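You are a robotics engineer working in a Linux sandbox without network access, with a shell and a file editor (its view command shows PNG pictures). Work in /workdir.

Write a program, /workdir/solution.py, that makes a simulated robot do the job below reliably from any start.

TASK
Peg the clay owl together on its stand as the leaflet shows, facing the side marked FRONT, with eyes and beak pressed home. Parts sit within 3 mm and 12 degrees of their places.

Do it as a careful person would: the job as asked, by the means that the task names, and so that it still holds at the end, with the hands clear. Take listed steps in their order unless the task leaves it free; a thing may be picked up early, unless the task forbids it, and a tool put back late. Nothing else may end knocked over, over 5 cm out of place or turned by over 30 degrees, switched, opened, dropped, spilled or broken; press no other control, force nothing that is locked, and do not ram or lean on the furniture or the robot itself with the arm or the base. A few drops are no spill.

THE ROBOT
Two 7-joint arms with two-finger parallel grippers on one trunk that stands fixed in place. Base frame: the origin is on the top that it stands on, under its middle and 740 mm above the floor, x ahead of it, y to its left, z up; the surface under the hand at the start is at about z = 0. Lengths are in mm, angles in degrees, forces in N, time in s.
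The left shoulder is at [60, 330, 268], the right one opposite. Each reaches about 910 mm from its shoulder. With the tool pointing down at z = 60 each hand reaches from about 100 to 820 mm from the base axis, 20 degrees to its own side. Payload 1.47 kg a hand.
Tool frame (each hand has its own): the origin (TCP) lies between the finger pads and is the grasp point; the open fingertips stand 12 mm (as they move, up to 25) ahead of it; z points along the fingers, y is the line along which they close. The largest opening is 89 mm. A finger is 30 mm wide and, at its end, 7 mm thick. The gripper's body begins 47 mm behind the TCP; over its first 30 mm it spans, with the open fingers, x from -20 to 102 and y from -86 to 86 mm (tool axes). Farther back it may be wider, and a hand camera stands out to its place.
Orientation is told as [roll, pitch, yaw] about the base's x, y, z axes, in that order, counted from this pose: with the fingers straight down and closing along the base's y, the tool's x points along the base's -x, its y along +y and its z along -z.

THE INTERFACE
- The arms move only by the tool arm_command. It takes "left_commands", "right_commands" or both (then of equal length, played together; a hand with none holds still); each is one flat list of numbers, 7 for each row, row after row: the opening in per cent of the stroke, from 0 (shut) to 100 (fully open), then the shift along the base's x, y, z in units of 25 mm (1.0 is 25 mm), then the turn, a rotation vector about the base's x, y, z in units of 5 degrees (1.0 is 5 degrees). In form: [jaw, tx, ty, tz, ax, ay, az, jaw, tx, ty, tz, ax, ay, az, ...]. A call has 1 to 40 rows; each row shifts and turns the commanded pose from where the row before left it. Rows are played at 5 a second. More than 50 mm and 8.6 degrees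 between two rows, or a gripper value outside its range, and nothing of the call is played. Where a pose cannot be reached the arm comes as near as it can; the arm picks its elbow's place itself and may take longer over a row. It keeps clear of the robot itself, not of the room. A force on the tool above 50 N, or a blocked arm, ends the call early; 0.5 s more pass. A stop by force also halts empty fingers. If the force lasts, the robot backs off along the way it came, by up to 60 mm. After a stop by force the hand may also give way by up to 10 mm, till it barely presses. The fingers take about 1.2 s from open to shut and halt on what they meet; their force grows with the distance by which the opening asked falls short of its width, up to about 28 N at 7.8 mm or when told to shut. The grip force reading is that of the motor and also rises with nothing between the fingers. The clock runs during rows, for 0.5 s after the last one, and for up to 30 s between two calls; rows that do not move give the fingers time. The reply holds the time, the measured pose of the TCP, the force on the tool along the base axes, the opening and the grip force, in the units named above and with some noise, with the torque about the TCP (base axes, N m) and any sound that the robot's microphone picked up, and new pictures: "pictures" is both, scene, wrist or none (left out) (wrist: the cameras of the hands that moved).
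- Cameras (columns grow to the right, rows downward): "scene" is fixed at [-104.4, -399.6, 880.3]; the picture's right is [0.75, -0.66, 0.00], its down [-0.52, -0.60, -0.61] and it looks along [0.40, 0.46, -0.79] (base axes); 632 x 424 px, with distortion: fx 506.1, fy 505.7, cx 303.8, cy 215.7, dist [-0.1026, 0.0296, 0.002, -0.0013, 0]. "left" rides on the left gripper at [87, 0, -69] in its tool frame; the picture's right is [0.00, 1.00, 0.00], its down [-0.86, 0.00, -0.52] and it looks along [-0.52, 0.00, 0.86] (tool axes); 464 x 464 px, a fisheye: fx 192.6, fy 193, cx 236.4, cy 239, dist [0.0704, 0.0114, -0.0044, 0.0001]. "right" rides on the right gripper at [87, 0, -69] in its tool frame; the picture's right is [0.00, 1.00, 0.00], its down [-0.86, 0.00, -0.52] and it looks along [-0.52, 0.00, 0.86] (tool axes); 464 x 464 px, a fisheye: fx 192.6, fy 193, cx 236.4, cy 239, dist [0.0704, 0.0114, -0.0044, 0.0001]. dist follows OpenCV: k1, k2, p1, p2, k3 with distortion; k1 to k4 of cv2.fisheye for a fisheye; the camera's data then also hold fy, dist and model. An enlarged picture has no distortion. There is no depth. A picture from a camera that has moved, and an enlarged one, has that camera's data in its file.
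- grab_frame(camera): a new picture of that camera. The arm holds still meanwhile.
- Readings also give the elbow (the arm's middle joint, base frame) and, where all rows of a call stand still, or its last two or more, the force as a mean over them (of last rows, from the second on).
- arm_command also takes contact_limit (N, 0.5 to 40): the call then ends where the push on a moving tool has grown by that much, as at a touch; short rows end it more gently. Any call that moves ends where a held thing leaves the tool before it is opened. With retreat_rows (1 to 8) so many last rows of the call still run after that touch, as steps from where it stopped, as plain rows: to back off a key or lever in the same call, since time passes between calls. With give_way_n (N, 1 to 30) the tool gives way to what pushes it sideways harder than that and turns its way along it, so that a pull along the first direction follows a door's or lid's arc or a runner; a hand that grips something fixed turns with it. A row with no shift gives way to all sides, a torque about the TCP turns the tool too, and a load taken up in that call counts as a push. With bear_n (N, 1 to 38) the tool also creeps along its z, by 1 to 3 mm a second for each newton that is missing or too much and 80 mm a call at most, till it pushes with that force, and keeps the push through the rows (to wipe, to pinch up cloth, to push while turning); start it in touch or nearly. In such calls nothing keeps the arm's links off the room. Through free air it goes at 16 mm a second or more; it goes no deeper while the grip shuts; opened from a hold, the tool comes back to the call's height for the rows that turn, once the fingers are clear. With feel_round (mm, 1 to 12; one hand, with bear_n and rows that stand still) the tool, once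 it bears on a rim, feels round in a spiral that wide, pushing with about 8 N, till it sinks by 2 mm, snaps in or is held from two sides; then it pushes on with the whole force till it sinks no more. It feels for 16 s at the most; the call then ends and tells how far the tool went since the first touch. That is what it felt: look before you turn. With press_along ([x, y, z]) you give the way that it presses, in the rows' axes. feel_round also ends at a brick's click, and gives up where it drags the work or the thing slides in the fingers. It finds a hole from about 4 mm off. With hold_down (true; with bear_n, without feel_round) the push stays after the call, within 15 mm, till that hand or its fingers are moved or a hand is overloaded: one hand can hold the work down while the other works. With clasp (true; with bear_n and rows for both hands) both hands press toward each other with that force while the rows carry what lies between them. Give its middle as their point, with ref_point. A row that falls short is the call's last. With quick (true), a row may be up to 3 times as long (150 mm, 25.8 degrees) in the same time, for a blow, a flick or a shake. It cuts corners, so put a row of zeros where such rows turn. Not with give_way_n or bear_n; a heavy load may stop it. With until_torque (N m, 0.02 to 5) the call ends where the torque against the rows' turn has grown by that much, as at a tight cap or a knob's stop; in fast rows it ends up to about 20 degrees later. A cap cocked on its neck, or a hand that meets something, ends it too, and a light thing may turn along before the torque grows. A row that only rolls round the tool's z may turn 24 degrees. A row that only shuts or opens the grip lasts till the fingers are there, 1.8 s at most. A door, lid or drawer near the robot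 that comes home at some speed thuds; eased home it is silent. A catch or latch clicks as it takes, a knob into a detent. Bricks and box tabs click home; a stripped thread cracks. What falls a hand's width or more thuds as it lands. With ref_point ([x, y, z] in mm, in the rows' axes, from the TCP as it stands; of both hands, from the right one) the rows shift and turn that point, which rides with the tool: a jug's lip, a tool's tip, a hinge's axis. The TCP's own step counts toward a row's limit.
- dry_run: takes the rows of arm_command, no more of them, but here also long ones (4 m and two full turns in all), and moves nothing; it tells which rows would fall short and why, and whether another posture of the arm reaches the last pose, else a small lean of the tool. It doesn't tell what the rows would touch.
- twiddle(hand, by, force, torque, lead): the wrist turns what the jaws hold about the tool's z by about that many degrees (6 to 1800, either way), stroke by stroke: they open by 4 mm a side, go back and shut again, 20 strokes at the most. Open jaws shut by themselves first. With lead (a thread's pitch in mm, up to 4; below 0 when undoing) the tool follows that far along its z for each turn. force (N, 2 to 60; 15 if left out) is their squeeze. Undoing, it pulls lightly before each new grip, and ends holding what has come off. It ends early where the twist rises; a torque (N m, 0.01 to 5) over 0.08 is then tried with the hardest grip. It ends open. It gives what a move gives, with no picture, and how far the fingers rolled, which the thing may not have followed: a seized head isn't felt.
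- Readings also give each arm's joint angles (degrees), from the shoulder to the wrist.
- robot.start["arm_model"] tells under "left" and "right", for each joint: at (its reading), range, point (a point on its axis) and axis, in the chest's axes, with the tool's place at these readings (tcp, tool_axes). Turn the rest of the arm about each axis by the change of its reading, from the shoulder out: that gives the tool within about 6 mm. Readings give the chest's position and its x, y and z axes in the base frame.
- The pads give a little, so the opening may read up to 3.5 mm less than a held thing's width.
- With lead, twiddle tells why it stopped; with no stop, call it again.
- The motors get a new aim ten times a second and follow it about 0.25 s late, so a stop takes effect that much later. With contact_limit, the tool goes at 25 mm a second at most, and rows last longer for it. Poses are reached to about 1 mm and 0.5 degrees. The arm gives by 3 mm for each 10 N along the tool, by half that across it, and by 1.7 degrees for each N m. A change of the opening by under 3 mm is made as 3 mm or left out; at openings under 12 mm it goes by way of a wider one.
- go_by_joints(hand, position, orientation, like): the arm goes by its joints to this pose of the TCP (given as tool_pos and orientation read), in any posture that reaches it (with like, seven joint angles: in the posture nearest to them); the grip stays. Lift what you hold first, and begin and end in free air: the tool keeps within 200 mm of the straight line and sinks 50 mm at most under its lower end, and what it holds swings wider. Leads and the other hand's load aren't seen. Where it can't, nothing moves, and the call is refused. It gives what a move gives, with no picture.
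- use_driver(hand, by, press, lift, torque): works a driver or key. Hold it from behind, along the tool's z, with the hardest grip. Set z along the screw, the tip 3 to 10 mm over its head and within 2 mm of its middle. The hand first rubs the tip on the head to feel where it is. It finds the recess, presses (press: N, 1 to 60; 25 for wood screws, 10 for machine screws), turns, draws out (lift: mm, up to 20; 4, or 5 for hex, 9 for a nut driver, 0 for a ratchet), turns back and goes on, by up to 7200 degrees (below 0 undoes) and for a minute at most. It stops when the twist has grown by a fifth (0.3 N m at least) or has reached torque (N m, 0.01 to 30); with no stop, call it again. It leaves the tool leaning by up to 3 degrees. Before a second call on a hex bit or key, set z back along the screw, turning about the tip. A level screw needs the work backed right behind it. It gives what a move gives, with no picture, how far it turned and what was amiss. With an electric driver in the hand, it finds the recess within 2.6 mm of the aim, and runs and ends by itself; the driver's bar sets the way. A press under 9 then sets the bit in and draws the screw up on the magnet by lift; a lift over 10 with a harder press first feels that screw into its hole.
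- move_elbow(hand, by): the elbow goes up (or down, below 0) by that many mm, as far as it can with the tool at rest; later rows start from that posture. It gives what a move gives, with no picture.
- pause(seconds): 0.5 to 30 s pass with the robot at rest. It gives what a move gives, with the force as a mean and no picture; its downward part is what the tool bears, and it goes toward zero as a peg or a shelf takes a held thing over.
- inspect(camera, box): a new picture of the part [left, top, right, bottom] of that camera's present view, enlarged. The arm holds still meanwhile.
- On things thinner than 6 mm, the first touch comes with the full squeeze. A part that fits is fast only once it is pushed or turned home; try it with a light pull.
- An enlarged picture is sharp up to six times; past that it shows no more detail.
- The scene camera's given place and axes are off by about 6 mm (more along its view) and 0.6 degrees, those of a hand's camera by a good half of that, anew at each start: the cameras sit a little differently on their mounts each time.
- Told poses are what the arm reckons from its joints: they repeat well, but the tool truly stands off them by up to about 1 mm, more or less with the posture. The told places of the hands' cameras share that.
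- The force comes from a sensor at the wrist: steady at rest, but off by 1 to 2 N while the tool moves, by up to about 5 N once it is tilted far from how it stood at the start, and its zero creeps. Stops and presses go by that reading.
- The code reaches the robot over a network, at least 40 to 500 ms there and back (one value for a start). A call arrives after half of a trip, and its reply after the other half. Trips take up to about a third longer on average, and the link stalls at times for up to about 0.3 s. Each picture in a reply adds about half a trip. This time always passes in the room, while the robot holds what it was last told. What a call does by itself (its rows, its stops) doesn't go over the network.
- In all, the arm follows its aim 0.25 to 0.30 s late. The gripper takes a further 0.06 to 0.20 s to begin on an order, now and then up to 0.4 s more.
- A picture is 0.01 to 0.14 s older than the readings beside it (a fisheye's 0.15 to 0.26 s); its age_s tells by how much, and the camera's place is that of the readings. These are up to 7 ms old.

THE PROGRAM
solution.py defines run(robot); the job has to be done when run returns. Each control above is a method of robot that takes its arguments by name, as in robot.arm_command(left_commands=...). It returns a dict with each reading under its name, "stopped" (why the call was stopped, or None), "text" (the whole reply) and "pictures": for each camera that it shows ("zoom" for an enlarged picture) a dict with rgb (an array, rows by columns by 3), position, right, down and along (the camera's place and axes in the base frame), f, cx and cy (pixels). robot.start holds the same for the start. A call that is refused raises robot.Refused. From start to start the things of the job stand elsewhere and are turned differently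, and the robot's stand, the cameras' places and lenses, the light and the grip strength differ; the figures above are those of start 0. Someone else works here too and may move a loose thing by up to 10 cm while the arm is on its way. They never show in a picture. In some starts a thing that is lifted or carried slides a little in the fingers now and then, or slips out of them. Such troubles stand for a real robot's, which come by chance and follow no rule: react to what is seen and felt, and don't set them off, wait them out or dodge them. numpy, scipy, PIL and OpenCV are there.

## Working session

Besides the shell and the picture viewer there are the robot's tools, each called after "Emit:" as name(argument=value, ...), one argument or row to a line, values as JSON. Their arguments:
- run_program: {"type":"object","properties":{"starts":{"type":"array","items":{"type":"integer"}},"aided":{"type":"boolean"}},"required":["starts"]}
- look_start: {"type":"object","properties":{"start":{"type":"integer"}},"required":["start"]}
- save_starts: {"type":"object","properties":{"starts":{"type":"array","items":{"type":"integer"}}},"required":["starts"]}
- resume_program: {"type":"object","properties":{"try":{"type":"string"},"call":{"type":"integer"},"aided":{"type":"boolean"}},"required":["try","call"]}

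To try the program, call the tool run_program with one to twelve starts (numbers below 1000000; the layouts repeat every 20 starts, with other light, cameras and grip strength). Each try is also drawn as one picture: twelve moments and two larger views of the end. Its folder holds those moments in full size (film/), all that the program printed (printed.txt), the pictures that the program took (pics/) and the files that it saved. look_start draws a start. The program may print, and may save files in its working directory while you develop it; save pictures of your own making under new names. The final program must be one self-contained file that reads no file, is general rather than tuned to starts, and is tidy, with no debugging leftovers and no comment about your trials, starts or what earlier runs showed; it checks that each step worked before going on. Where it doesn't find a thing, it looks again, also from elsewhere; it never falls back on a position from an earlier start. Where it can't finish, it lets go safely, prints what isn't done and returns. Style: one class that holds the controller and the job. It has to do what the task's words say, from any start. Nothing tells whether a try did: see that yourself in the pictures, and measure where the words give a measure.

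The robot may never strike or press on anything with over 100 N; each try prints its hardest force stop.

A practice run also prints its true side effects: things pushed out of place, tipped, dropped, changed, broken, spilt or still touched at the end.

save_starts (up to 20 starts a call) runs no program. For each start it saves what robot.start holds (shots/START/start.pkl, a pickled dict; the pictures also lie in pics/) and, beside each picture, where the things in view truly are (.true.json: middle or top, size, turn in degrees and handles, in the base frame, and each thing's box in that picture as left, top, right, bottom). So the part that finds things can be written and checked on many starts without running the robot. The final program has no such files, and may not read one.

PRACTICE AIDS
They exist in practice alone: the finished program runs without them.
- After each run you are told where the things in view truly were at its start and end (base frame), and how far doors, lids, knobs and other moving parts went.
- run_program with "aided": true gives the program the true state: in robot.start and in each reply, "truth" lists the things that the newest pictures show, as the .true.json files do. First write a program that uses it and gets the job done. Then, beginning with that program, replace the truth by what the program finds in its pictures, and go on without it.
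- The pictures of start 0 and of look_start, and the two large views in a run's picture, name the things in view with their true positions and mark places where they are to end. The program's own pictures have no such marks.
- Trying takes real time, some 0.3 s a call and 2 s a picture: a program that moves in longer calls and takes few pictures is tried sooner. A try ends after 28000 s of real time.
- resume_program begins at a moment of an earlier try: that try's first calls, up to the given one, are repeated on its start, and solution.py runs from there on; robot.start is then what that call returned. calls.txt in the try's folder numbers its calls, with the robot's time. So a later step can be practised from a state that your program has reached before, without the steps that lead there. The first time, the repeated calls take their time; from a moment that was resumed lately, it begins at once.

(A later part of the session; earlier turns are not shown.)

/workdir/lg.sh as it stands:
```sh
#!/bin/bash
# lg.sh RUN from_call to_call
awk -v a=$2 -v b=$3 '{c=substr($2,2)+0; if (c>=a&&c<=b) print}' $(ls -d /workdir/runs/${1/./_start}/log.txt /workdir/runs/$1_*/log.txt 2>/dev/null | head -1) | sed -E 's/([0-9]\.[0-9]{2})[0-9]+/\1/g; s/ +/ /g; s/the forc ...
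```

Emit:
run_program(
  starts=[201,203,204,216,211,212,213,219],
)

```text
start 201: the program ran to its end; ended at 1287 s after 611 calls; force stops 0; side effects: none; picture: runs/026_start201/film.png
truly, at the start (base frame, mm): owl body middle [398.0, 326.0, 33.0], turned -21.0 degrees; owl head middle [288.0, 205.0, 20.0], turned -102.0 degrees; ear tuft middle [437.0, 120.0, 6.0], turned 174.0 degrees; owl foot middle [470.0, 54.0, 8.0], turned -116.0 degrees; owl wing middle [498.0, 135.0, 6.0], turned 109.0 degrees; ear tuft middle [150.0, 13.0, 6.0], turned -8.0 degrees; owl foot middle [244.0, -2.0, 8.0], turned 114.0 degrees; owl wing middle [102.0, 33.0, 6.0], turned -80.0 degrees; owl tail middle [215.0, -181.0, 6.0], turned -37.0 degrees; owl eye middle [308.0, -246.0, 21.0], turned -88.0 degrees; owl eye middle [447.0, -431.0, 11.0], turned -73.0 degrees; owl beak middle [355.0, -244.0, 26.0], turned -88.0 degrees; tall peg block middle [423.0, 200.0, 27.0], turned -90.0 degrees; low peg block middle [329.0, -220.0, 11.0], turned -88.0 degrees; owl leaflet middle [629.0, 0.0, 133.0], turned -90.0 degrees
truly, at the end (base frame, mm): owl body middle [360.0, 0.0, 69.0], turned -90.0 degrees; owl head middle [363.0, 0.0, 122.0], turned -90.0 degrees; ear tuft middle [361.0, -13.0, 146.0], turned -90.0 degrees; owl foot middle [322.0, 17.0, 37.0], turned -111.0 degrees; owl wing middle [360.0, 23.0, 73.0], turned 90.0 degrees; ear tuft middle [360.0, 14.0, 146.0], turned 91.0 degrees; owl foot middle [323.0, -17.0, 37.0], turned -70.0 degrees; owl wing middle [359.0, -24.0, 73.0], turned -92.0 degrees; owl tail middle [394.0, 0.0, 46.0], turned -90.0 degrees; owl eye middle [342.0, 12.0, 126.0], turned 90.0 degrees; owl eye middle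 [342.0, -12.0, 126.0], turned -90.0 degrees; owl beak middle [338.0, 0.0, 111.0], turned -90.0 degrees; tall peg block middle [423.0, 200.0, 27.0], turned -90.0 degrees; low peg block middle [329.0, -220.0, 11.0], turned -88.0 degrees
The owl is pegged together.

start 203: the program ran to its end; ended at 1605 s after 708 calls; force stops 0; side effects: none; picture: runs/026_start203/film.png
truly, at the start (base frame, mm): owl body middle [463.0, 293.0, 33.0], turned -52.0 degrees; owl head middle [167.0, 144.0, 20.0], turned -115.0 degrees; ear tuft middle [167.0, -116.0, 6.0], turned 11.0 degrees; owl foot middle [367.0, -126.0, 8.0], turned -113.0 degrees; owl wing middle [220.0, 25.0, 7.0], turned 119.0 degrees; ear tuft middle [194.0, -60.0, 6.0], turned -24.0 degrees; owl foot middle [457.0, -309.0, 8.0], turned 87.0 degrees; owl wing middle [252.0, 235.0, 6.0], turned 174.0 degrees; owl tail middle [327.0, -409.0, 6.0], turned -99.0 degrees; owl eye middle [268.0, -275.0, 21.0], turned -90.0 degrees; owl eye middle [143.0, -424.0, 11.0], turned 48.0 degrees; owl beak middle [315.0, -275.0, 26.0], turned -90.0 degrees; low peg block middle [290.0, -250.0, 11.0], turned -90.0 degrees; owl leaflet middle [536.0, -35.0, 133.0], turned -86.0 degrees; tall peg block middle [373.0, 200.0, 27.0], turned -90.0 degrees
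truly, at the end (base frame, mm): owl body middle [310.0, 0.0, 69.0], turned -90.0 degrees; owl head middle [313.0, 0.0, 122.0], turned -89.0 degrees; ear tuft middle [311.0, -14.0, 146.0], turned -90.0 degrees; owl foot middle [273.0, 17.0, 37.0], turned -110.0 degrees; owl wing middle [310.0, -24.0, 73.0], turned -90.0 degrees; ear tuft middle [310.0, 13.0, 146.0], turned 91.0 degrees; owl foot middle [273.0, -17.0, 37.0], turned -70.0 degrees; owl wing middle [311.0, 24.0, 73.0], turned 90.0 degrees; owl tail middle [344.0, 0.0, 46.0], turned 90.0 degrees; owl eye middle [292.0, 11.0, 126.0], turned 91.0 degrees; owl eye middle [292.0, -12.0, 126.0], turned 91.0 degrees; owl beak middle [288.0, -1.0, 111.0], turned -89.0 degrees; low peg block middle [290.0, -251.0, 11.0], turned -90.0 degrees; tall peg block middle [373.0, 200.0, 27.0], turned -90.0 degrees
The owl is pegged together.

start 204: the program ran to its end; ended at 1426 s after 666 calls; force stops 0; side effects: none; picture: runs/026_start204/film.png
truly, at the start (base frame, mm): owl body middle [144.0, 64.0, 33.0], turned 68.0 degrees; owl head middle [191.0, 328.0, 20.0], turned -91.0 degrees; ear tuft middle [389.0, -216.0, 6.0], turned -167.0 degrees; owl foot middle [415.0, -268.0, 8.0], turned 86.0 degrees; owl wing middle [501.0, 123.0, 8.0], turned -155.0 degrees; ear tuft middle [411.0, -68.0, 6.0], turned 163.0 degrees; owl foot middle [252.0, -36.0, 8.0], turned -67.0 degrees; owl wing middle [247.0, 72.0, 6.0], turned 38.0 degrees; owl tail middle [505.0, -369.0, 6.0], turned -63.0 degrees; owl eye middle [233.0, -197.0, 21.0], turned -109.0 degrees; owl eye middle [376.0, -306.0, 11.0], turned -102.0 degrees; owl beak middle [277.0, -212.0, 26.0], turned -109.0 degrees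; owl leaflet middle [629.0, 50.0, 133.0], turned -90.0 degrees; low peg block middle [261.0, -180.0, 11.0], turned -109.0 degrees; tall peg block middle [423.0, 250.0, 27.0], turned -90.0 degrees
truly, at the end (base frame, mm): owl body middle [360.0, 50.0, 69.0], turned -90.0 degrees; owl head middle [363.0, 50.0, 122.0], turned -91.0 degrees; ear tuft middle [360.0, 36.0, 146.0], turned 89.0 degrees; owl foot middle [323.0, 67.0, 37.0], turned -110.0 degrees; owl wing middle [360.0, 26.0, 73.0], turned -90.0 degrees; ear tuft middle [360.0, 63.0, 146.0], turned -91.0 degrees; owl foot middle [323.0, 33.0, 37.0], turned -70.0 degrees; owl wing middle [360.0, 73.0, 73.0], turned 90.0 degrees; owl tail middle [394.0, 50.0, 46.0], turned 90.0 degrees; owl eye middle [342.0, 62.0, 126.0], turned 89.0 degrees; owl eye middle [342.0, 38.0, 126.0], turned -91.0 degrees; owl beak middle [338.0, 50.0, 111.0], turned -91.0 degrees; tall peg block middle [423.0, 250.0, 27.0], turned -90.0 degrees; low peg block middle [261.0, -180.0, 11.0], turned -109.0 degrees; owl leaflet middle [629.0, 50.0, 133.0], turned -90.0 degrees
The owl is pegged together.

start 216: the program ran to its end; ended at 2720 s after 1061 calls; force stops 0; side effects: none; picture: runs/026_start216/film.png
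truly, at the start (base frame, mm): owl body middle [173.0, 83.0, 33.0], turned -6.0 degrees; owl head middle [259.0, 184.0, 20.0], turned -96.0 degrees; ear tuft middle [502.0, -327.0, 6.0], turned 137.0 degrees; owl foot middle [439.0, -365.0, 24.0], turned 27.0 degrees; owl wing middle [178.0, -36.0, 6.0], turned 44.0 degrees; ear tuft middle [175.0, -85.0, 6.0], turned 70.0 degrees; owl foot middle [495.0, -63.0, 8.0], turned 66.0 degrees; owl wing middle [327.0, 270.0, 6.0], turned 157.0 degrees; owl tail middle [124.0, -201.0, 6.0], turned -44.0 degrees; owl eye middle [394.0, -332.0, 21.0], turned -63.0 degrees; owl eye middle [439.0, -441.0, 11.0], turned 94.0 degrees; owl beak middle [435.0, -310.0, 26.0], turned -63.0 degrees; low peg block middle [402.0, -299.0, 11.0], turned -63.0 degrees; owl leaflet middle [627.0, -119.0, 133.0], turned -90.0 degrees; tall peg block middle [423.0, 150.0, 27.0], turned -90.0 degrees
truly, at the end (base frame, mm): owl body middle [360.0, -50.0, 69.0], turned -90.0 degrees; owl head middle [363.0, -50.0, 122.0], turned -90.0 degrees; ear tuft middle [361.0, -64.0, 146.0], turned 91.0 degrees; owl foot middle [322.0, -33.0, 37.0], turned -110.0 degrees; owl wing middle [360.0, -27.0, 73.0], turned 90.0 degrees; ear tuft middle [361.0, -36.0, 146.0], turned 90.0 degrees; owl foot middle [322.0, -67.0, 37.0], turned -70.0 degrees; owl wing middle [360.0, -74.0, 73.0], turned -89.0 degrees; owl tail middle [394.0, -50.0, 46.0], turned -90.0 degrees; owl eye middle [342.0, -38.0, 126.0], turned -90.0 degrees; owl eye middle [342.0, -62.0, 126.0], turned 90.0 degrees; owl beak middle [338.0, -50.0, 111.0], turned 90.0 degrees; tall peg block middle [423.0, 150.0, 27.0], turned -90.0 degrees; folded yellow shirt middle [278.0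, 815.0, 31.0], turned -89.0 degrees; folded yellow shirt middle [270.0, 807.0, 10.0], turned -91.0 degrees
The owl is pegged together.

start 211: the program ran to its end; ended at 1705 s after 733 calls; force stops 0; side effects: none; picture: runs/026_start211/film.png
truly, at the start (base frame, mm): owl body middle [322.0, 344.0, 33.0], turned -175.0 degrees; owl head middle [198.0, 283.0, 20.0], turned -91.0 degrees; ear tuft middle [279.0, -381.0, 6.0], turned -71.0 degrees; owl foot middle [495.0, -300.0, 8.0], turned 67.0 degrees; owl wing middle [419.0, 45.0, 14.0], turned 120.0 degrees; ear tuft middle [139.0, -36.0, 6.0], turned 33.0 degrees; owl foot middle [382.0, -260.0, 8.0], turned 56.0 degrees; owl wing middle [92.0, 214.0, 6.0], turned 11.0 degrees; owl tail middle [156.0, 53.0, 6.0], turned -30.0 degrees; owl eye middle [213.0, -231.0, 21.0], turned -97.0 degrees; owl eye middle [207.0, -280.0, 21.0], turned -97.0 degrees; owl beak middle [260.0, -236.0, 26.0], turned -97.0 degrees; owl leaflet middle [574.0, 73.0, 133.0], turned -93.0 degrees; tall peg block middle [373.0, 200.0, 27.0], turned -90.0 degrees; low peg block middle [238.0, -209.0, 11.0], turned -97.0 degrees
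truly, at the end (base frame, mm): owl body middle [310.0, 0.0, 69.0], turned -89.0 degrees; owl head middle [313.0, 0.0, 122.0], turned -90.0 degrees; ear tuft middle [310.0, -13.0, 146.0], turned -94.0 degrees; owl foot middle [273.0, -17.0, 37.0], turned -70.0 degrees; owl wing middle [310.0, 24.0, 73.0], turned 91.0 degrees; ear tuft middle [311.0, 14.0, 146.0], turned -90.0 degrees; owl foot middle [273.0, 17.0, 37.0], turned -110.0 degrees; owl wing middle [310.0, -24.0, 73.0], turned -90.0 degrees; owl tail middle [344.0, 0.0, 46.0], turned -90.0 degrees; owl eye middle [292.0, 12.0, 126.0], turned -90.0 degrees; owl eye middle [292.0, -12.0, 126.0], turned -90.0 degrees; owl beak middle [288.0, 0.0, 111.0], turned -90.0 degrees; tall peg block middle [373.0, 200.0, 27.0], turned -90.0 degrees; owl leaflet middle [574.0, 73.0, 133.0], turned -93.0 degrees
The owl is pegged together.

start 212: the program ran to its end; ended at 1832 s after 769 calls; force stops 0; side effects: none; picture: runs/026_start212/film.png
truly, at the start (base frame, mm): owl body middle [233.0, 240.0, 33.0], turned -155.0 degrees; owl head middle [339.0, 280.0, 20.0], turned -90.0 degrees; ear tuft middle [216.0, -157.0, 6.0], turned -137.0 degrees; owl foot middle [426.0, -17.0, 8.0], turned -179.0 degrees; owl wing middle [399.0, 420.0, 6.0], turned 10.0 degrees; ear tuft middle [333.0, -10.0, 6.0], turned 175.0 degrees; owl foot middle [230.0, 126.0, 8.0], turned -126.0 degrees; owl wing middle [469.0, 104.0, 8.0], turned 108.0 degrees; owl tail middle [442.0, -102.0, 6.0], turned 167.0 degrees; owl eye middle [312.0, -178.0, 21.0], turned -91.0 degrees; owl eye middle [311.0, -228.0, 21.0], turned -91.0 degrees; owl beak middle [359.0, -179.0, 26.0], turned -91.0 degrees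; tall peg block middle [423.0, 300.0, 27.0], turned -90.0 degrees; low peg block middle [335.0, -153.0, 11.0], turned -91.0 degrees; owl leaflet middle [605.0, 177.0, 133.0], turned -94.0 degrees
truly, at the end (base frame, mm): owl body middle [360.0, 100.0, 69.0], turned -92.0 degrees; owl head middle [363.0, 100.0, 122.0], turned -90.0 degrees; ear tuft middle [360.0, 113.0, 146.0], turned 89.0 degrees; owl foot middle [323.0, 117.0, 37.0], turned -109.0 degrees; owl wing middle [361.0, 124.0, 73.0], turned 88.0 degrees; ear tuft middle [360.0, 87.0, 146.0], turned -91.0 degrees; owl foot middle [323.0, 83.0, 37.0], turned -71.0 degrees; owl wing middle [359.0, 76.0, 73.0], turned -92.0 degrees; owl eye middle [342.0, 112.0, 126.0], turned 90.0 degrees; owl eye middle [342.0, 88.0, 126.0], turned 90.0 degrees; owl beak middle [338.0, 100.0, 111.0], turned -90.0 degrees; low peg block middle [334.0, -154.0, 11.0], turned -91.0 degrees
The owl is pegged together.

start 213: the program ran to its end; ended at 1534 s after 652 calls; force stops 0; side effects: none; picture: runs/026_start213/film.png
truly, at the start (base frame, mm): owl body middle [192.0, 62.0, 33.0], turned -82.0 degrees; owl head middle [290.0, 246.0, 20.0], turned -68.0 degrees; ear tuft middle [366.0, -97.0, 6.0], turned 13.0 degrees; owl foot middle [270.0, -333.0, 8.0], turned 107.0 degrees; owl wing middle [221.0, 220.0, 6.0], turned -172.0 degrees; ear tuft middle [252.0, 49.0, 6.0], turned 158.0 degrees; owl foot middle [460.0, 156.0, 8.0], turned -122.0 degrees; owl wing middle [584.0, 306.0, 6.0], turned -123.0 degrees; owl tail middle [498.0, -234.0, 6.0], turned 117.0 degrees; owl eye middle [261.0, -185.0, 21.0], turned -92.0 degrees; owl eye middle [377.0, -343.0, 11.0], turned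 133.0 degrees; owl beak middle [308.0, -187.0, 26.0], turned -92.0 degrees; low peg block middle [284.0, -161.0, 11.0], turned -92.0 degrees; owl leaflet middle [608.0, 40.0, 133.0], turned -88.0 degrees; tall peg block middle [423.0, 250.0, 27.0], turned -90.0 degrees
truly, at the end (base frame, mm): owl body middle [360.0, 50.0, 69.0], turned -90.0 degrees; owl head middle [362.0, 50.0, 122.0], turned -91.0 degrees; ear tuft middle [360.0, 36.0, 146.0], turned -91.0 degrees; owl foot middle [322.0, 67.0, 37.0], turned -110.0 degrees; owl wing middle [360.0, 26.0, 73.0], turned -91.0 degrees; ear tuft middle [360.0, 63.0, 146.0], turned 89.0 degrees; owl foot middle [322.0, 33.0, 37.0], turned -70.0 degrees; owl wing middle [361.0, 73.0, 73.0], turned 90.0 degrees; owl tail middle [394.0, 50.0, 46.0], turned 89.0 degrees; owl eye middle [342.0, 62.0, 126.0], turned -91.0 degrees; owl eye middle [341.0, 38.0, 126.0], turned 89.0 degrees; owl beak middle [337.0, 50.0, 111.0], turned 89.0 degrees; tall peg block middle [423.0, 250.0, 27.0], turned -90.0 degrees; low peg block middle [284.0, -161.0, 11.0], turned -92.0 degrees
The owl is pegged together.

start 219: the program ran to its end; ended at 1477 s after 705 calls; force stops 0; side effects: none; picture: runs/026_start219/film.png
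truly, at the start (base frame, mm): owl body middle [157.0, -47.0, 33.0], turned 72.0 degrees; owl head middle [168.0, 120.0, 20.0], turned -109.0 degrees; ear tuft middle [427.0, -255.0, 6.0], turned -146.0 degrees; owl foot middle [362.0, -176.0, 8.0], turned 37.0 degrees; owl wing middle [124.0, 56.0, 6.0], turned -41.0 degrees; ear tuft middle [319.0, -438.0, 6.0], turned -10.0 degrees; owl foot middle [54.0, -201.0, 8.0], turned 92.0 degrees; owl wing middle [223.0, 76.0, 6.0], turned -24.0 degrees; owl tail middle [62.0, -102.0, 6.0], turned -139.0 degrees; owl eye middle [226.0, -286.0, 21.0], turned -93.0 degrees; owl eye middle [227.0, -449.0, 11.0], turned 87.0 degrees; owl beak middle [273.0, -289.0, 26.0], turned -93.0 degrees; owl leaflet middle [550.0, 4.0, 133.0], turned -87.0 degrees; low peg block middle [250.0, -262.0, 11.0], turned -93.0 degrees; tall peg block middle [373.0, 150.0, 27.0], turned -90.0 degrees
truly, at the end (base frame, mm): owl body middle [310.0, -50.0, 69.0], turned -90.0 degrees; owl head middle [313.0, -50.0, 122.0], turned -90.0 degrees; ear tuft middle [311.0, -63.0, 146.0], turned 90.0 degrees; owl foot middle [272.0, -33.0, 37.0], turned -110.0 degrees; owl wing middle [309.0, -73.0, 73.0], turned -90.0 degrees; ear tuft middle [311.0, -36.0, 146.0], turned 91.0 degrees; owl foot middle [273.0, -67.0, 37.0], turned -70.0 degrees; owl wing middle [310.0, -26.0, 73.0], turned 90.0 degrees; owl tail middle [344.0, -50.0, 46.0], turned 90.0 degrees; owl eye middle [292.0, -61.0, 126.0], turned 90.0 degrees; owl eye middle [292.0, -38.0, 126.0], turned -90.0 degrees; owl beak middle [288.0, -50.0, 111.0], turned 90.0 degrees
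The owl is pegged together.
```

```bash
cd /workdir; python3 sm.py 026 | cut -c1-230; grep -c Traceback runs/026*/log.txt; ./lg.sh 026.216 80 460 110 | grep -v "spots\|STOP" | head -170
```

```text
== 026_start201 
 c125 1 foot: L-lay19 d- lay@c139 forget-foot L-direct12 d6 o o p4 S0.1 
 c463 9 beak: L-direct11 fit0.47@c477 d3 o o p1 h20 S0.3 
== 026_start203 
 c130 1 foot: R-lay19 d- lay@c142 forget-foot L-direct11 d6 o o p3 S0.1 
 c337 5 wing: L-makeshift46 STOP@c350[nd): the held thing left the tool; the commanded pose i] LOST@c351 forget-wing forget-wing R-makeshift44 fit0.02@c377 d- lay@c377 forget-wing L-direct7 nr d2 o o p-0 S0.2 
 c443 6 head: R-direct1 nr d1 o o p-0 S-0.2 
== 026_start204 
 c167 2 tail: R-direct12 d1 o!gap o!gap d6 o o p1 S-0.2 
 c216 3 body: R-direct1 d0 o o p48 (1,-0,2) p-1 S-0.5 
 c256 4 wing: L-direct4 d4 o o p10 (-0,0,-0) p1 S0.1 
 c292 5 wing: R-pass28 fit0.51@c305 PASS d3 o o p0 S0.3 
 c377 7 eye: L-direct7 fit0.00@c384 forget-eye R-direct10 nr nr nr L-direct10 d1 o o p0 h20 S0.3 
 c437 8 eye: L-pass19 d- lay@c450 forget-eye L-pass19 PASS d3 o o p2 h20 S0.5 
== 026_start211 
 c90 0 foot: R-direct6 d3 fit0.64@c109 o o p1 S0.1 
 c295 5 wing: L-makeshift39 nr nr nr L-makeshift46 nr nr nr L-makeshift52 nr nr nr R-makeshift56 STOP@c321[and): the held thing left the tool; the commanded pose ] LOST@c322 forget-wing forget-wing R-makeshift62 STOP@c350[and): th
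 c364 5 wing: forget-wing 
 c377 5 wing: R-makeshift63 d- lay@c403 forget-wing L-direct12 d7 o o p2 S0.3 
 c671 11 tuft: R-pass21 PASS d1 QERR@c701 o o p-0 S-0.1 S0.0 S-0.2 S-0.3 S-0.4 S0.3 S0.1 S-0.3 S0.3 S0.4 S0.2 S0.1 S0.2
== 026_start212 nr nr 
 c138 1 foot: R-lay19 d- lay@c150 forget-foot R-direct15 d4 o o p-0 S-0.2 
 c298 4 wing: L-direct5 d3 o!gap PASS d3 o o p1 S0.3 
 c364 5 wing: R-pass28 PASS d- lay@c387 forget-wing L-direct11 d7 QERR@c425 o o p10 (-0,-0,2) p2 S0.1 
 c602 10 tuft: L-pass16 nr PASS d0 o o p0 S0.2 
 c658 11 tuft: L-lay25 d- lay@c672 forget-tuft L-pass14 PASS d0 o o p0 S0.1 STRAIGHTEN@c741 S-0.6 S-0.2 S-0.0 S-0.3 S-0.2 S-0.1 S0.1 S-0.4 S0.5 S0.4 S0.2 S0.1 S0.1
== 026_start213 
 c137 1 foot: L-lay19 d- lay@c151 forget-foot L-direct13 d4 o o p1 S0.1 
 c384 7 eye: L-direct7 d1 fit0.60@c409 o o p1 h20 S0.2 
 c462 9 beak: R-direct10 fit0.54@c468 d6 o o p1 h20 S0.2 
 c501 10 tuft: L-pass12 fit0.00@c510 forget-tuft R-pass12 PASS d1 o nr o p-0 S0.0 
 c575 11 tuft: L-pass16 PASS d1 o o p-0 S0.1 STRAIGHTEN@c624 S-0.3 S-0.3 S-0.3 S-0.1 S-0.5 S0.4 S0.2 S-0.2 S0.4 S0.5 S0.2 S0.2 S0.2
== 026_start216 nr 
 c87 0 foot: R-direct6 STOP@c121[and): the held thing left the tool; the commanded pose ] LOST@c121 forget-foot forget-foot R-direct11 fit0.25@c220 d- lay@c220 forget-foot R-direct9 d4 o nr o p2 S-0.0 
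 c280 1 foot: R-lay19 d- lay@c293 forget-foot L-direct12 d5 o o p2 S0.1 
 c572 8 eye: R-pass18 nr PASS d- lay@c597 forget-eye R-pass21 hidden@c632 PASS d- lay@c642 forget-eye R-pass23 hidden@c726 PASS d- lay@c736 forget-eye R-pass23 QERR@c757 PASS d- lay@c778 forget-eye R-pass24 PASS d4 o o p1 h20 S-0.
 c945 11 tuft: R-lay33 d- lay@c957 forget-tuft R-pass17 PASS d0 o o p-0 S0.2 STRAIGHTEN@c1030 S0.1 S-0.2 S-0.3 S-0.2 S-0.6 S0.4 S0.3 S-0.2 S0.4 S0.4 S0.0 S0.3 S0.0
== 026_start219 
 c89 0 foot: R-direct7 fit0.54@c102 d6 o o p3 S0.2 
 c123 1 foot: L-makeshift47 d- lay@c138 forget-foot L-direct15 fit0.62@c172 d4 o!gap d26 o o!gap d- lay@c201 forget-foot R-direct12 d4 o o p1 S0.1 
 c640 11 tuft: L-pass15 PASS d0 o o p0 S0.1 S-0.2 S-0.3 S-0.1 S-0.2 S0.2 S0.1 S-0.1 S0.3 S0.2 hidden@c697 UNSEEN@c697 S0.4 S0.1 S0.2
runs/026_start201/log.txt:0
runs/026_start203/log.txt:0
runs/026_start204/log.txt:0
runs/026_start211/log.txt:0
runs/026_start212/log.txt:0
runs/026_start213/log.txt:0
runs/026_start216/log.txt:0
runs/026_start219/log.txt:0
 202 c83 examine [ 438.52 -441.4 10. ] grey 289 2 ('eye', 0.9, array([ 438.64, -441.4 , 11.26]), 179, 0.1)
 211 c87 examine [ 502.96 -326.06 10. ] brown 122 2 ('tuft', 0.94, array([ 501.09, -327.17, 5.58]), 97, -0.6)
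 211 c87 ==== STEP 0 foot clock 202.0
 217 c87 PLAN foot right direct 5.5 [ 438.84 -366.14 24.03] tilts [2.0, 0.0] origin [-0. 0. 25.99] 20
 227 c93 refit foot 1 [(0.99, 139)] [0.23 1.27 0.17] 0.07
 230 c95 down [ 0.33 0.29 -0.4 ] [-0.2, 0.1, 0.1]
 233 c96 width 19.5 [0.2, 0.2, 0.2] 27.9
 237 c98 load 1.87
 243 c100 HOLD (9.03, array([ 0.34, -0.55, -0.77]), array([ 0.89, -27.15, 32.11]))
 283 c110 down [-0.1 -0.1 -0.14] [0.1, 0.1, 0.0]
 286 c111 width 20.0 [-0.1, 0.0, 0.1] 28.4
 289 c112 bearing [-1.9 2.8 6. ]
 292 c113 bearing [-3.1 5.4 11.8]
 295 c114 bearing [-3.4 7.3 17.4]
 299 c115 bearing [-3.8 7.7 20.8]
 302 c116 bearing [-2.4 6.7 21.9]
 310 c117 ease 0.6 [ 3.4 -1.8 -8.2] [-2.6 6.2 21.9] 20.0
 318 c118 ease 1.0 [ 2.7 -1.2 -8.1] [-2.6 6. 21.8] 20.0
 326 c119 ease 4.9 [-2.6 0. -2.5] [-2.5 5.5 21.5] 17.2
 334 c121 ease 11.9 [0.1 0.1 0.3] [-0.9 1.4 0. ] 0.0
 334 c121 LOST foot 0.0
 334 c121 forget foot
 358 c129 forget foot
 386 c148 examine [ 443.12 -372.81 26.08] orange 551 2 ('foot', 0.94, array([ 439.99, -367.22, 22.62]), 2, 10.
 390 c148 PLAN foot right direct 11.4 [ 439.99 -367.22 22.62] tilts [2.0, 0.0] origin [ 5. 0. 26.99] 20
 405 c154 refit foot 1 [(0.98, 129)] [ 0.61 -0.02 0.06] 0.20
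 408 c156 down [ 0.28 -0.27 -0.07] [0.0, 0.1, -0.1]
 410 c157 width 20.0 [0.1, 0.2, -0.1] 27.5
 415 c159 load 1.9
 422 c161 HOLD (16.17, array([-0.27, -0.58, -0.77]), array([16.13, 7.86, 32.11]))
 454 c170 down [0. 0. 0.08] [-0.1, 0.1, -0.1]
 457 c171 width 20.0 [-0.1, 0.0, 0.0] 27.3
 460 c172 bearing [-2.2 2.3 6.8]
 464 c173 bearing [-3.2 5. 13.1]
 467 c174 bearing [-4.7 6.6 18.5]
 470 c175 bearing [-3.4 4.8 19.9]
 473 c176 bearing [-4.7 5.9 23.8]
 481 c177 ease 0.4 [ 3.3 -1.5 -8.7] [-4.6 5.5 23.7] 20.0
 489 c178 ease 0.7 [ 3.6 -2.6 -9.4] [-4.5 5.5 23.8] 20.0
 498 c179 ease 1.2 [ 1. -1. -12.4] [-3.8 4.7 23.5] 20.0
 507 c180 ease 1.8 [ 0.7 -0.6 -12.8] [-3.3 4.3 23.4] 20.0
 515 c181 ease 1.9 [ 0.8 -0.8 -12.4] [-3.2 4.1 23. ] 20.0
 523 c182 ease 2.4 [ 1.4 -0.7 -12.6] [-3.2 3.8 23. ] 20.0
 531 c183 ease 2.8 [ 0.1 0.2 -12.7] [-3. 3.6 22.8] 20.0
 540 c184 ease 2.9 [ 0.1 0.1 -12.3] [-2.7 3.3 22.6] 20.0
 548 c185 ease 3.2 [ -0.1 0.1 -11.1] [-2.7 3.3 22.5] 20.0
 556 c186 ease 3.7 [ 1. -0.3 -12.4] [-2.8 3.3 22.6] 20.0
 565 c187 ease 4.1 [ 0.7 -0.2 -11.3] [-2.7 3.1 22.5] 20.0
 574 c188 ease 4.6 [ -0.2 0.6 -12.6] [-2.4 3. 22.2] 20.0
 582 c189 ease 5.0 [ -0.4 1. -11.3] [-2.5 2.9 22.4] 20.0
 591 c190 ease 5.5 [ 1.2 0.3 -10. ] [-2.4 2.7 22.3] 20.0
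 603 c194 down [ 0.1 -0.1 -0.32] [0.2, 0.0, -0.1]
 607 c195 width 19.5 [1.2, -2.3, 0.1] 28.0
 617 c196 ease 0.9 [ 2.9 -2.7 -6.4] [-2.6 2.8 22.4] 19.5
 627 c197 ease 2.5 [ -1. 2.6 -12.2] [-0.9 1.2 21.2] 19.5
 636 c198 ease 3.3 [-2. 3.8 -9.9] [-0.2 0.2 20.5] 20.0
 644 c199 ease 4.8 [-2.9 3.3 -7.2] [-0.3 0. 20.5] 20.0
 655 c200 ease 6.7 [-3.3 5.3 -7.1] [ 0.3 -1.4 19.9] 20.0
 669 c204 down [-0.4 -1.2 -1.2] [0.3, 0.0, 0.1]
 673 c205 width 19.5 [1.2, 1.4, 2.7] 27.2
 676 c206 bearing [-1.5 1.2 23.6]
 687 c207 ease 2.5 [ 0.1 3.5 -1.4] [-1.7 1.3 23.7] 19.5
 698 c208 ease 4.8 [-2.4 4.9 -3.5] [-1.9 1.1 23.6] 20.0
 709 c209 ease 7.3 [-2.7 5.8 -3.7] [-1.5 0.1 23.4] 20.0
 721 c210 ease 12.5 [0.3 0.2 0.2] [-1.2 -0.4 23.1] 20.0
 729 c211 ease 16.4 [ 0.3 0.1 -0.1] [-1.2 -0.5 23. ] 20.0
 755 c220 sought 0.25 0.53
 755 c220 refit foot 1 [(0.25, 103)] [ 0.09 -0.49 0.4 ] 1.85
 755 c220 deliver right None None
 760 c220 lay [24, 24, 38, 24, 28]
 786 c228 forget foot
 828 c248 examine [409.46 324.49 10. ] orange 125 2 ('foot', 0.97, array([419.95, 328.5 , 9.02]), 39, 0.5)
 834 c248 PLAN foot right direct 8.9 [419.95 328.5 8.63] tilts [39.0, 0.0] origin [ 5. 0. 24.99] 20
 849 c255 refit foot 1 [(1.0, 150)] [-1.33 -0.54 0.39] 0.19
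 852 c257 down [ 0.04 0.31 -0.03] [-0.3, -0.2, 0.6]
 854 c258 width 19.2 [-0.3, -0.3, 0.9] 28.1
 859 c261 refit foot 1 [(0.8, 138)] [-0.11 0.02 0.18] 1.08
 859 c261 deliver right (4.4, array([-0. , 0.01, -1. ])) None
 876 c268 refit foot 2 [(0.96, 174), (0.93, 227)] [ 0.07 0.45 -0.48] 0.69
 876 c268 off [0.58 0.45 7.14] 0.74 gap 3.4
 881 c270 no route left 208 2
 894 c273 refit foot 3 [(0.81, 210), (0.93, 309)] [ 0.01 -0.23 0.44] 0.39
 894 c273 off [-0.27 -0.16 -0.29] 0.59 gap 2.9
 898 c275 push 5 [0.26 0.33 1.53] [ 0.2 0.2 -0.1] 19.2
 903 c280 refit foot 2 [(0.99, 162), (0.93, 211)] [ 0.27 -0.19 -1.04] 0.22
 903 c280 SEATED foot [ 0.12 0.05 -0.01] 0.41
 903 c280 ==== STEP 1 foot clock 645.2
 909 c280 PLAN foot right lay 19.2 [494.76 -63.97 8.65] tilts [1.0] origin [ 3.21 0. 20.32] 20
 922 c287 refit foot 1 [(0.99, 151)] [ 0.91 0.7 -0.49] 0.14
 926 c289 down [-0.01 -0.38 0.28] [0.1, -0.1, 0.1]
 928 c290 width 17.7 [-0.9, -0.4, 2.9] 27.5
 932 c293 refit foot 1 [(0.9, 154)] [ 0.2 0.33 -0.48] 1.68
 933 c293 deliver right None None
 949 c293 lay [28, 26, 25, 47, 26, 39]
 984 c301 forget foot
1005 c313 examine [420.21 363.1 10. ] orange 263 2 ('foot', 1.0, array([421.12, 364.02, 8.58]), 39, 0.0)
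1006 c313 PLAN foot left direct 11.7 [421.12 364.02 8.55] tilts [39.0, 0.0] origin [ 8.5 -0. 26. ] 18
1016 c319 refit foot 1 [(1.0, 150)] [-0.32 0.19 0.09] 0.14
1019 c321 down [-0.32 0.58 0.42] [-0.7, 1.0, -0.4]
1021 c322 width 17.9 [-0.7, 1.3, -0.4] 27.3
1025 c325 refit foot 1 [(0.93, 117)] [0.21 0.19 0.37] 0.76
1026 c325 deliver left (5.4, array([ 0. , 0.01, -1. ])) None
1058 c334 refit foot 2 [(0.93, 165), (0.94, 143)] [ 0.07 -0.26 -0.09] 0.41
1059 c334 off [-0.14 -0.96 7.18] 0.30 gap 1.2
1071 c339 refit foot 3 [(0.89, 235), (0.95, 155)] [-0.11 -0.65 0.43] 1.15
1071 c339 off [-0.16 -0. -0.59] 0.93 gap 1.2
1075 c341 push 5 [-0.08 0.51 1.67] [-0.3 0.2 0.2] 17.9
1081 c346 refit foot 2 [(0.99, 184), (0.83, 54)] [-0.1 -1.21 -1.8 ] 0.88
1081 c346 SEATED foot [ 0.09 -0.09 0.1 ] 0.63
1081 c346 ==== STEP 2 tail clock 787.0
1084 c346 PLAN tail left pass 16.0 [ 123.79 -202.1 6.19] tilts [57.0, 150.0] origin [-7.15 0. 27.57] 8
1092 c352 refit tail 1 [(1.0, 165)] [-0.48 0.06 -0.62] 0.24
1095 c354 down [0.21 0.24 0.42] [-0.2, 0.3, -0.6]
1096 c355 width 8.1 [-0.4, 0.4, -0.6] 27.9
1100 c358 refit tail 1 [(0.98, 108)] [-0.1 -0.02 -0.43] 1.42
1105 c358 deliver left None ('PASS', 1.2)
1132 c367 refit tail 2 [(0.82, 272)] [-1.1 -0.99 0.08] 0.60
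1136 c368 down [ 0.55 -0.38 -0.16] [-0.1, -0.2, 0.3]
1138 c369 width 31.7 [-1.4, -0.2, 0.6] 27.8
1144 c373 refit tail 1 [(0.99, 149)] [-0.18 0.1 -0.11] 0.20
1145 c373 deliver right (0.5, array([ 0. , -0.01, -1. ])) None
1173 c382 refit tail 2 [(0.93, 206), (0.96, 157)] [0.12 0.13 0.01] 0.20
1173 c382 off [-0.13 -0.41 6.61] 0.21 gap 4.0
1198 c389 refit tail 3 [(0.84, 298), (0.89, 227)] [0.04 0.1 0.24] 0.25
1198 c389 off [-0.41 -0.34 0.05] 0.41 gap 4.0
1203 c391 push 5 [ 0.13 0.12 -0.14] [-0.5 0. 2. ] 31.7
1208 c396 refit tail 2 [(0.97, 197), (0.7, 57)] [ 0.16 0.33 -0.18] 0.29
1208 c396 SEATED tail [-0.2 -0.08 -0.02] 0.19
1208 c396 ==== STEP 3 body clock 889.1
1211 c396 PLAN body right direct 1.8 [172.9 82.96 32.88] tilts [20.0, 20.0] origin [ 9.92 -0. 37.2 ] 54
1234 c405 refit body 1 [(0.97, 272)] [-0.05 0.26 -0.11] 0.16
1237 c407 down [-0.12 -0.28 -0.07] [-0.3, 0.2, 0.4]
1239 c408 width 53.6 [-0.2, 0.1, 1.0] 27.5
1244 c411 refit body 1 [(0.76, 178)] [-0.11 0.1 0.01] 0.54
1245 c411 deliver right (0.5, array([-0.36, -0.01, -0.93])) None
1267 c419 refit body 2 [(0.88, 423), (0.97, 72)] [-0.24 -0.09 0.03] 1.18
1267 c419 off [0.05 0.4 6.63] 1.52 gap 4.0
1287 c426 refit body 3 [(0.86, 520), (0.89, 140)] [ 0.28 -0.04 0.06] 0.06
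1287 c426 off [ 0.33 -0.07 -0.46] 0.53 gap 4.0
1301 c429 push 5 [0.16 0.47 0.05] [-1.5 0.4 1.9] 53.6
1309 c434 refit body 2 [(0.86, 378), (0.83, 112)] [ 0.36 -0.56 -0.12] 0.32
1309 c434 SEATED body [ 0.38 -0.15 -0.05] 0.22
1309 c434 ==== STEP 4 wing clock 973.6
1313 c434 PLAN wing left direct 1.4 [177.39 -36.39 6.17] tilts [5.0, 70.0] origin [-14.76 -0. 29.76] 35
1329 c442 refit wing 1 [(0.99, 171)] [0. 0.07 0.23] 0.09
1332 c444 down [ 0.08 -0.12 0.34] [-0.2, 0.1, 0.1]
1334 c445 width 34.3 [-0.1, 0.2, 0.6] 27.5
1339 c448 refit wing 1 [(0.99, 135)] [-0.19 0.06 -0.03] 0.39
1340 c448 deliver left (2.0, array([ 0.01, -0.94, -0.33])) None
1369 c457 refit wing 2 [(0.95, 239), (0.86, 252)] [-0.22 0.39 0.02] 0.65
1369 c457 off [ 1.14 -3.22 6.3 ] 0.80 gap 3.4
```

View /workdir/runs/026_start212/film.png

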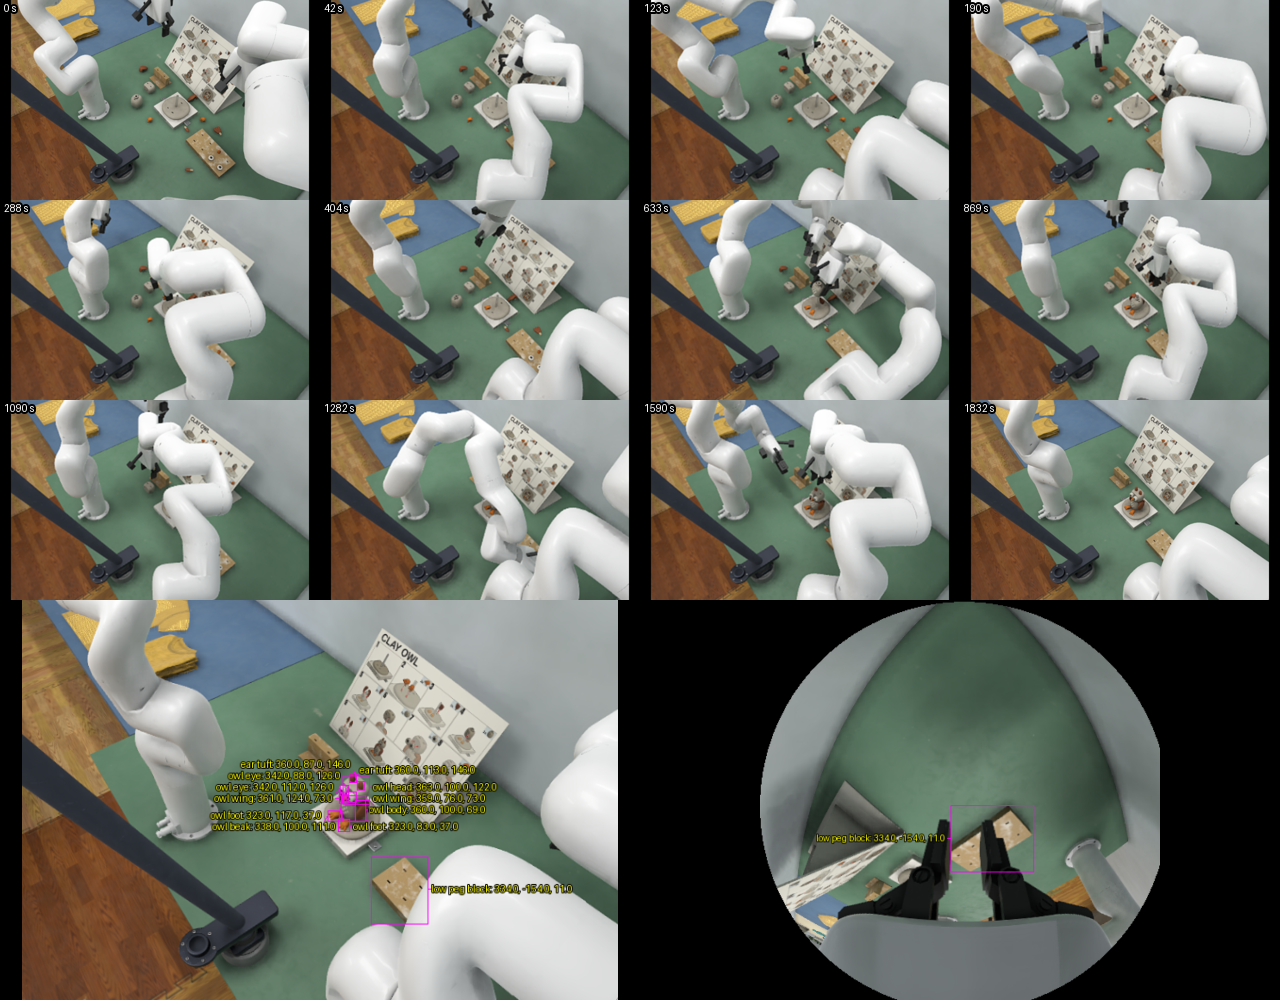

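```bash
cd /workdir; ./lg.sh 026.216 530 850 170 | grep  "PLAN\|deliver\|refit\|width\|lay\|SEATED" | head -70
```

```text
1541 c534 refit head 2 [(0.99, 559), (0.96, 81)] [-0.38 -0.14 0.19] 0.12
1541 c534 SEATED head [-0.24 0.17 0.1 ] 0.29
1555 c534 PLAN eye right direct 8.6 [ 392.82 -332.99 20.42] tilts [31.0, 64.0] origin [-13.5 -0. 27.17] 21
1577 c541 refit eye 1 [(1.0, 182)] [-0.46 -0.49 0.17] 0.31
1583 c544 width 21.3 [0.2, 0.1, 0.8] 27.5
1591 c549 refit eye 1 [(0.98, 205)] [-0.24 -0.64 0.33] 0.57
1591 c549 deliver right (0.5, array([ 0.85, -0.27, -0.45])) None
1626 c558 refit eye 2 [(0.87, 303), (0.95, 317)] [-0.1 0.17 0.49] 0.42
1642 c563 refit eye 3 [(0.87, 385), (0.97, 489)] [-0.06 0.13 -0.06] 0.33
1663 c572 refit eye 2 [(1.0, 210), (0.96, 396)] [-2.28 2.57 2.36] 2.54
1663 c572 SEATED eye [-0.04 0.06 0.35] 0.27
1685 c572 PLAN eye right pass 18.5 [ 438.64 -441.4 11.19] tilts [1.0, 180.0] origin [ 0. 0. 26.25] 4
1714 c580 refit eye 1 [(0.99, 154)] [ 0.57 0.89 -0.06] 0.31
1719 c583 width 3.9 [0.3, 0.0, 0.2] 25.6
1723 c586 refit eye 1 [(0.81, 44)] [-0.04 0.5 -0.46] 1.87
1787 c586 deliver right None ('PASS', 12.1)
1841 c595 refit eye 2 [(0.88, 261)] [ 0.72 -0.5 -0.78] 3.06
2098 c597 deliver right None None
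2368 c597 lay [41, 41, 41, 43, 27, 41]
2471 c619 PLAN eye right pass 20.7 [389.5 301.56 11.19] tilts [9.0, 170.0] origin [-3.84 -0. 27.15] 4
2499 c626 refit eye 1 [(0.99, 155)] [ 0.7 -1.27 0.16] 0.40
2503 c629 width 3.9 [0.5, 0.4, 0.7] 25.8
2550 c632 deliver right None ('PASS', 12.0)
2593 c640 refit eye 2 [(0.89, 217)] [-0.58 0.16 -0.77] 2.98
2796 c642 deliver right None None
3029 c642 lay [29, 45, 28, 44, 68, 47, 44]
3223 c713 PLAN eye right pass 22.6 [360.08 329.8 10.82] tilts [10.0, 170.0] origin [-9.66 -0. 27.15] 4
3248 c720 refit eye 1 [(0.99, 129)] [ 0.15 0.06 -0. ] 0.42
3253 c723 width 3.9 [0.8, 0.1, 0.4] 25.7
3317 c726 deliver right None ('PASS', 12.8)
3363 c734 refit eye 2 [(0.79, 210)] [ 0.94 0.03 -0.69] 2.36
3587 c736 deliver right None None
4011 c736 lay [47, 46, 47, 48, 55, 47, 47, 47, 29]
4111 c756 PLAN eye right pass 23.0 [181.76 30.27 11.18] tilts [0.0, 180.0] origin [ 0. 0. 26.25] 4
4137 c762 refit eye 1 [(0.98, 152)] [ 0.6 -0.42 -0.01] 0.51
4142 c765 width 3.9 [1.1, -0.1, 0.8] 25.5
4145 c768 refit eye 1 [(1.0, 46)] [-0.05 0.21 -0.01] 0.35
4205 c768 deliver right None ('PASS', 13.3)
4251 c776 refit eye 2 [(0.84, 247)] [ 1.61 0.41 -1.03] 0.58
4471 c778 deliver right None None
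4949 c778 lay [32, 48, 49, 51, 49, 49, 36, 49]
5077 c804 PLAN eye right pass 24.5 [360.08 300.59 10.98] tilts [0.0, 180.0] origin [ 5. 0. 27.25] 4
5105 c811 refit eye 1 [(1.0, 154)] [-0.83 0.23 -0.02] 0.49
5109 c814 width 3.9 [1.0, 0.0, 0.4] 25.5
5113 c817 refit eye 1 [(1.0, 73)] [ 0.79 0.12 -0.07] 0.44
5135 c817 deliver right None ('PASS', 11.4)
5169 c825 refit eye 2 [(0.93, 288)] [ 0.83 -0.41 -0.58] 0.67
5174 c827 width 21.3 [-0.4, 0.8, -1.2] 28.5
5179 c831 refit eye 1 [(0.92, 181)] [ 0.73 0.01 -0.13] 0.05
5180 c831 deliver left (4.1, array([-0.04, 0.87, -0.5 ])) None
5211 c840 refit eye 2 [(0.77, 270), (0.98, 236)] [ 0.1 -0.7 1.03] 0.59
5221 c845 refit eye 3 [(0.85, 252), (0.98, 444)] [-0.16 -0.03 0.09] 0.25
```

```bash
cd /workdir; ./lg.sh 026.203 290 400 190 | grep -v "spots\|no route" | grep "PLAN\|wing\|width\|down\|STEP\|lay"; echo; ./lg.sh 026.211 255 420 190 | grep -v "spots\|no route" | grep "PLAN\|wing\|width\|down\|STEP\|lay"
```

```text
 780 c295 ==== STEP 4 wing clock 648.7
 785 c295 PLAN wing right direct 2.8 [252.57 235.11 6.1 ] tilts [15.0, 50.0] origin [30.63 0. 22.38] 35
 814 c305 refit wing 1 [(1.0, 135)] [-0.27 -0.03 -0.07] 0.23
 817 c307 down [-0.47 -0.23 -0.63] [0.4, -0.4, 0.4]
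 819 c308 width 34.6 [0.3, -0.6, 0.7] 28.4
 824 c311 refit wing 1 [(0.99, 128)] [-0.13 0.15 0.01] 0.31
 873 c324 refit wing 2 [(0.98, 219), (0.74, 300)] [ 0.08 0.28 -0.47] 0.37
 895 c330 refit wing 3 [(0.94, 292), (0.76, 432)] [-0.1 -0.11 0.04] 0.37
 906 c337 refit wing 2 [(0.99, 155), (0.76, 283)] [ 0.22 -0.05 0.03] 1.75
 906 c337 SEATED wing [-0.08 -0.15 -0.02] 1.96
 906 c337 ==== STEP 5 wing clock 756.3
 910 c337 PLAN wing left makeshift 45.6 [219.38 24.7 6.62] tilts [2.0] origin [ -8.84 -20.46 15.73] 57
 927 c345 refit wing 1 [(1.0, 170)] [-0.77 -0.06 -0.19] 0.13
 931 c347 down [0.38 0.56 0.32] [-0.9, 0.2, -0.2]
 933 c348 width 54.7 [-1.4, 2.4, 10.0] 24.7
 938 c351 LOST wing 0.0
 938 c351 forget wing
 938 c351 forget wing
 967 c365 examine [219.19 49.29 13.46] brown 707 2 ('wing', 0.97, array([217.66, 43.25, 6.28]), 66, 0.2)
 971 c365 PLAN wing right makeshift 43.8 [217.66 43.25 6.14] tilts [0.0] origin [ -4.9 -20.76 17.57] 57
 983 c371 refit wing 1 [(0.97, 185)] [-0.29 -0.01 0.25] 0.27
 987 c373 down [-0.59 -0.16 0.45] [0.0, -0.6, 0.5]
 989 c374 width 52.9 [-1.1, -2.7, 10.0] 26.5
 995 c377 refit wing 1 [(0.02, 81)] [0.01 0.02 0.01] 0.38
1037 c377 lay [51, 50, 43, 52, 52]
1085 c385 forget wing

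 635 c256 refit wing 1 [(0.97, 186)] [ 0.11 0.14 -0. ] 0.24
 668 c266 refit wing 2 [(0.88, 269)] [-0.14 0.59 -0.16] 1.12
 671 c267 down [-0.79 -0.41 -0.62] [0.8, 0.8, -1.4]
 673 c268 width 34.9 [1.1, 0.7, -0.9] 27.6
 682 c272 refit wing 1 [(0.83, 109)] [-0.57 0.09 -0.06] 0.67
 710 c280 refit wing 2 [(0.91, 154), (0.84, 273)] [-0.14 -0.16 -0.1 ] 0.93
 740 c288 refit wing 3 [(0.91, 202), (0.79, 305)] [0.06 0.16 0.03] 0.83
 752 c295 refit wing 2 [(0.96, 215), (0.86, 316)] [ 0.01 -0.17 0.2 ] 1.73
 752 c295 SEATED wing [-0.04 -0.03 0.02] 1.62
 752 c295 ==== STEP 5 wing clock 652.7
 755 c295 PLAN wing left makeshift 39.3 [ 91.74 214.4 6.17] tilts [58.0] origin [-2.14 -5.31 37.14] 36
 782 c300 PLAN wing left makeshift 45.8 [ 91.74 214.4 6.17] tilts [58.0] origin [-2.14 -5.31 37.14] 36
 802 c303 PLAN wing left makeshift 52.3 [ 91.74 214.4 6.17] tilts [58.0] origin [-2.14 -5.31 37.14] 36
 825 c306 PLAN wing right makeshift 56.4 [ 91.74 214.4 6.17] tilts [30.0] origin [10.02 20.75 17.54] 57
 850 c316 refit wing 1 [(0.95, 218)] [0.17 0.22 0.77] 0.11
 853 c318 down [0.05 0.47 0.06] [1.2, 0.1, 0.1]
 855 c319 width 47.9 [-0.9, -2.3, 11.6] 27.9
 860 c322 LOST wing 0.0
 860 c322 forget wing
 860 c322 forget wing
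 883 c335 examine [116.12 229.77 26.73] brown 674 2 ('wing', 0.94, array([ 99.87, 227.92, 6.26]), 65, 0.1)
 886 c335 PLAN wing right makeshift 62.0 [ 99.87 227.92 6.16] tilts [50.0] origin [ -5.29 -19.7 24.28] 57
 909 c345 refit wing 1 [(0.99, 172)] [-0.63 0.32 0.56] 0.15
 912 c347 down [ 0.88 -0.53 0.51] [1.4, 0.2, 0.7]
 915 c348 width 47.3 [-0.5, -1.9, 12.0] 26.9
 921 c352 LOST wing 0.0
 921 c352 forget wing
 921 c352 forget wing
 945 c364 examine [129.28 235.9 28.61] brown 669 2 ('wing', 0.91, array([113.39, 233.63, 6.62]), 65, 0.5)
 948 c364 forget wing
 948 c364 ==== STEP 5 wing clock 839.4
 980 c377 examine [114.44 231.58 6.32] brown 902 2 ('wing', 0.96, array([113.5 , 233.75, 6.19]), 65, 0.1)
 983 c377 forget wing
 983 c377 ==== STEP 5 wing clock 873.5
1011 c389 examine [112.53 231.92 6.62] brown 794 2 ('wing', 0.93, array([113.59, 233.78, 6.71]), 66, 0.6)
1017 c389 PLAN wing right makeshift 63.4 [113.59 233.78 6.24] tilts [61.0] origin [ -6.56 -17.24 25.42] 54
1035 c397 refit wing 1 [(0.99, 175)] [-1.03 0.28 0.43] 0.28
1039 c399 down [ 0.43 -0.25 0.45] [1.3, -0.6, 1.3]
1041 c400 width 10.0 [0.1, -1.5, 4.7] 28.4
1048 c403 refit wing 1 [(0.88, 143)] [10.7 -7.95 12.54] 92.18
1133 c403 lay [34, 34, 33, 33, 33, 33, 34, 33]
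1197 c411 forget wing
```

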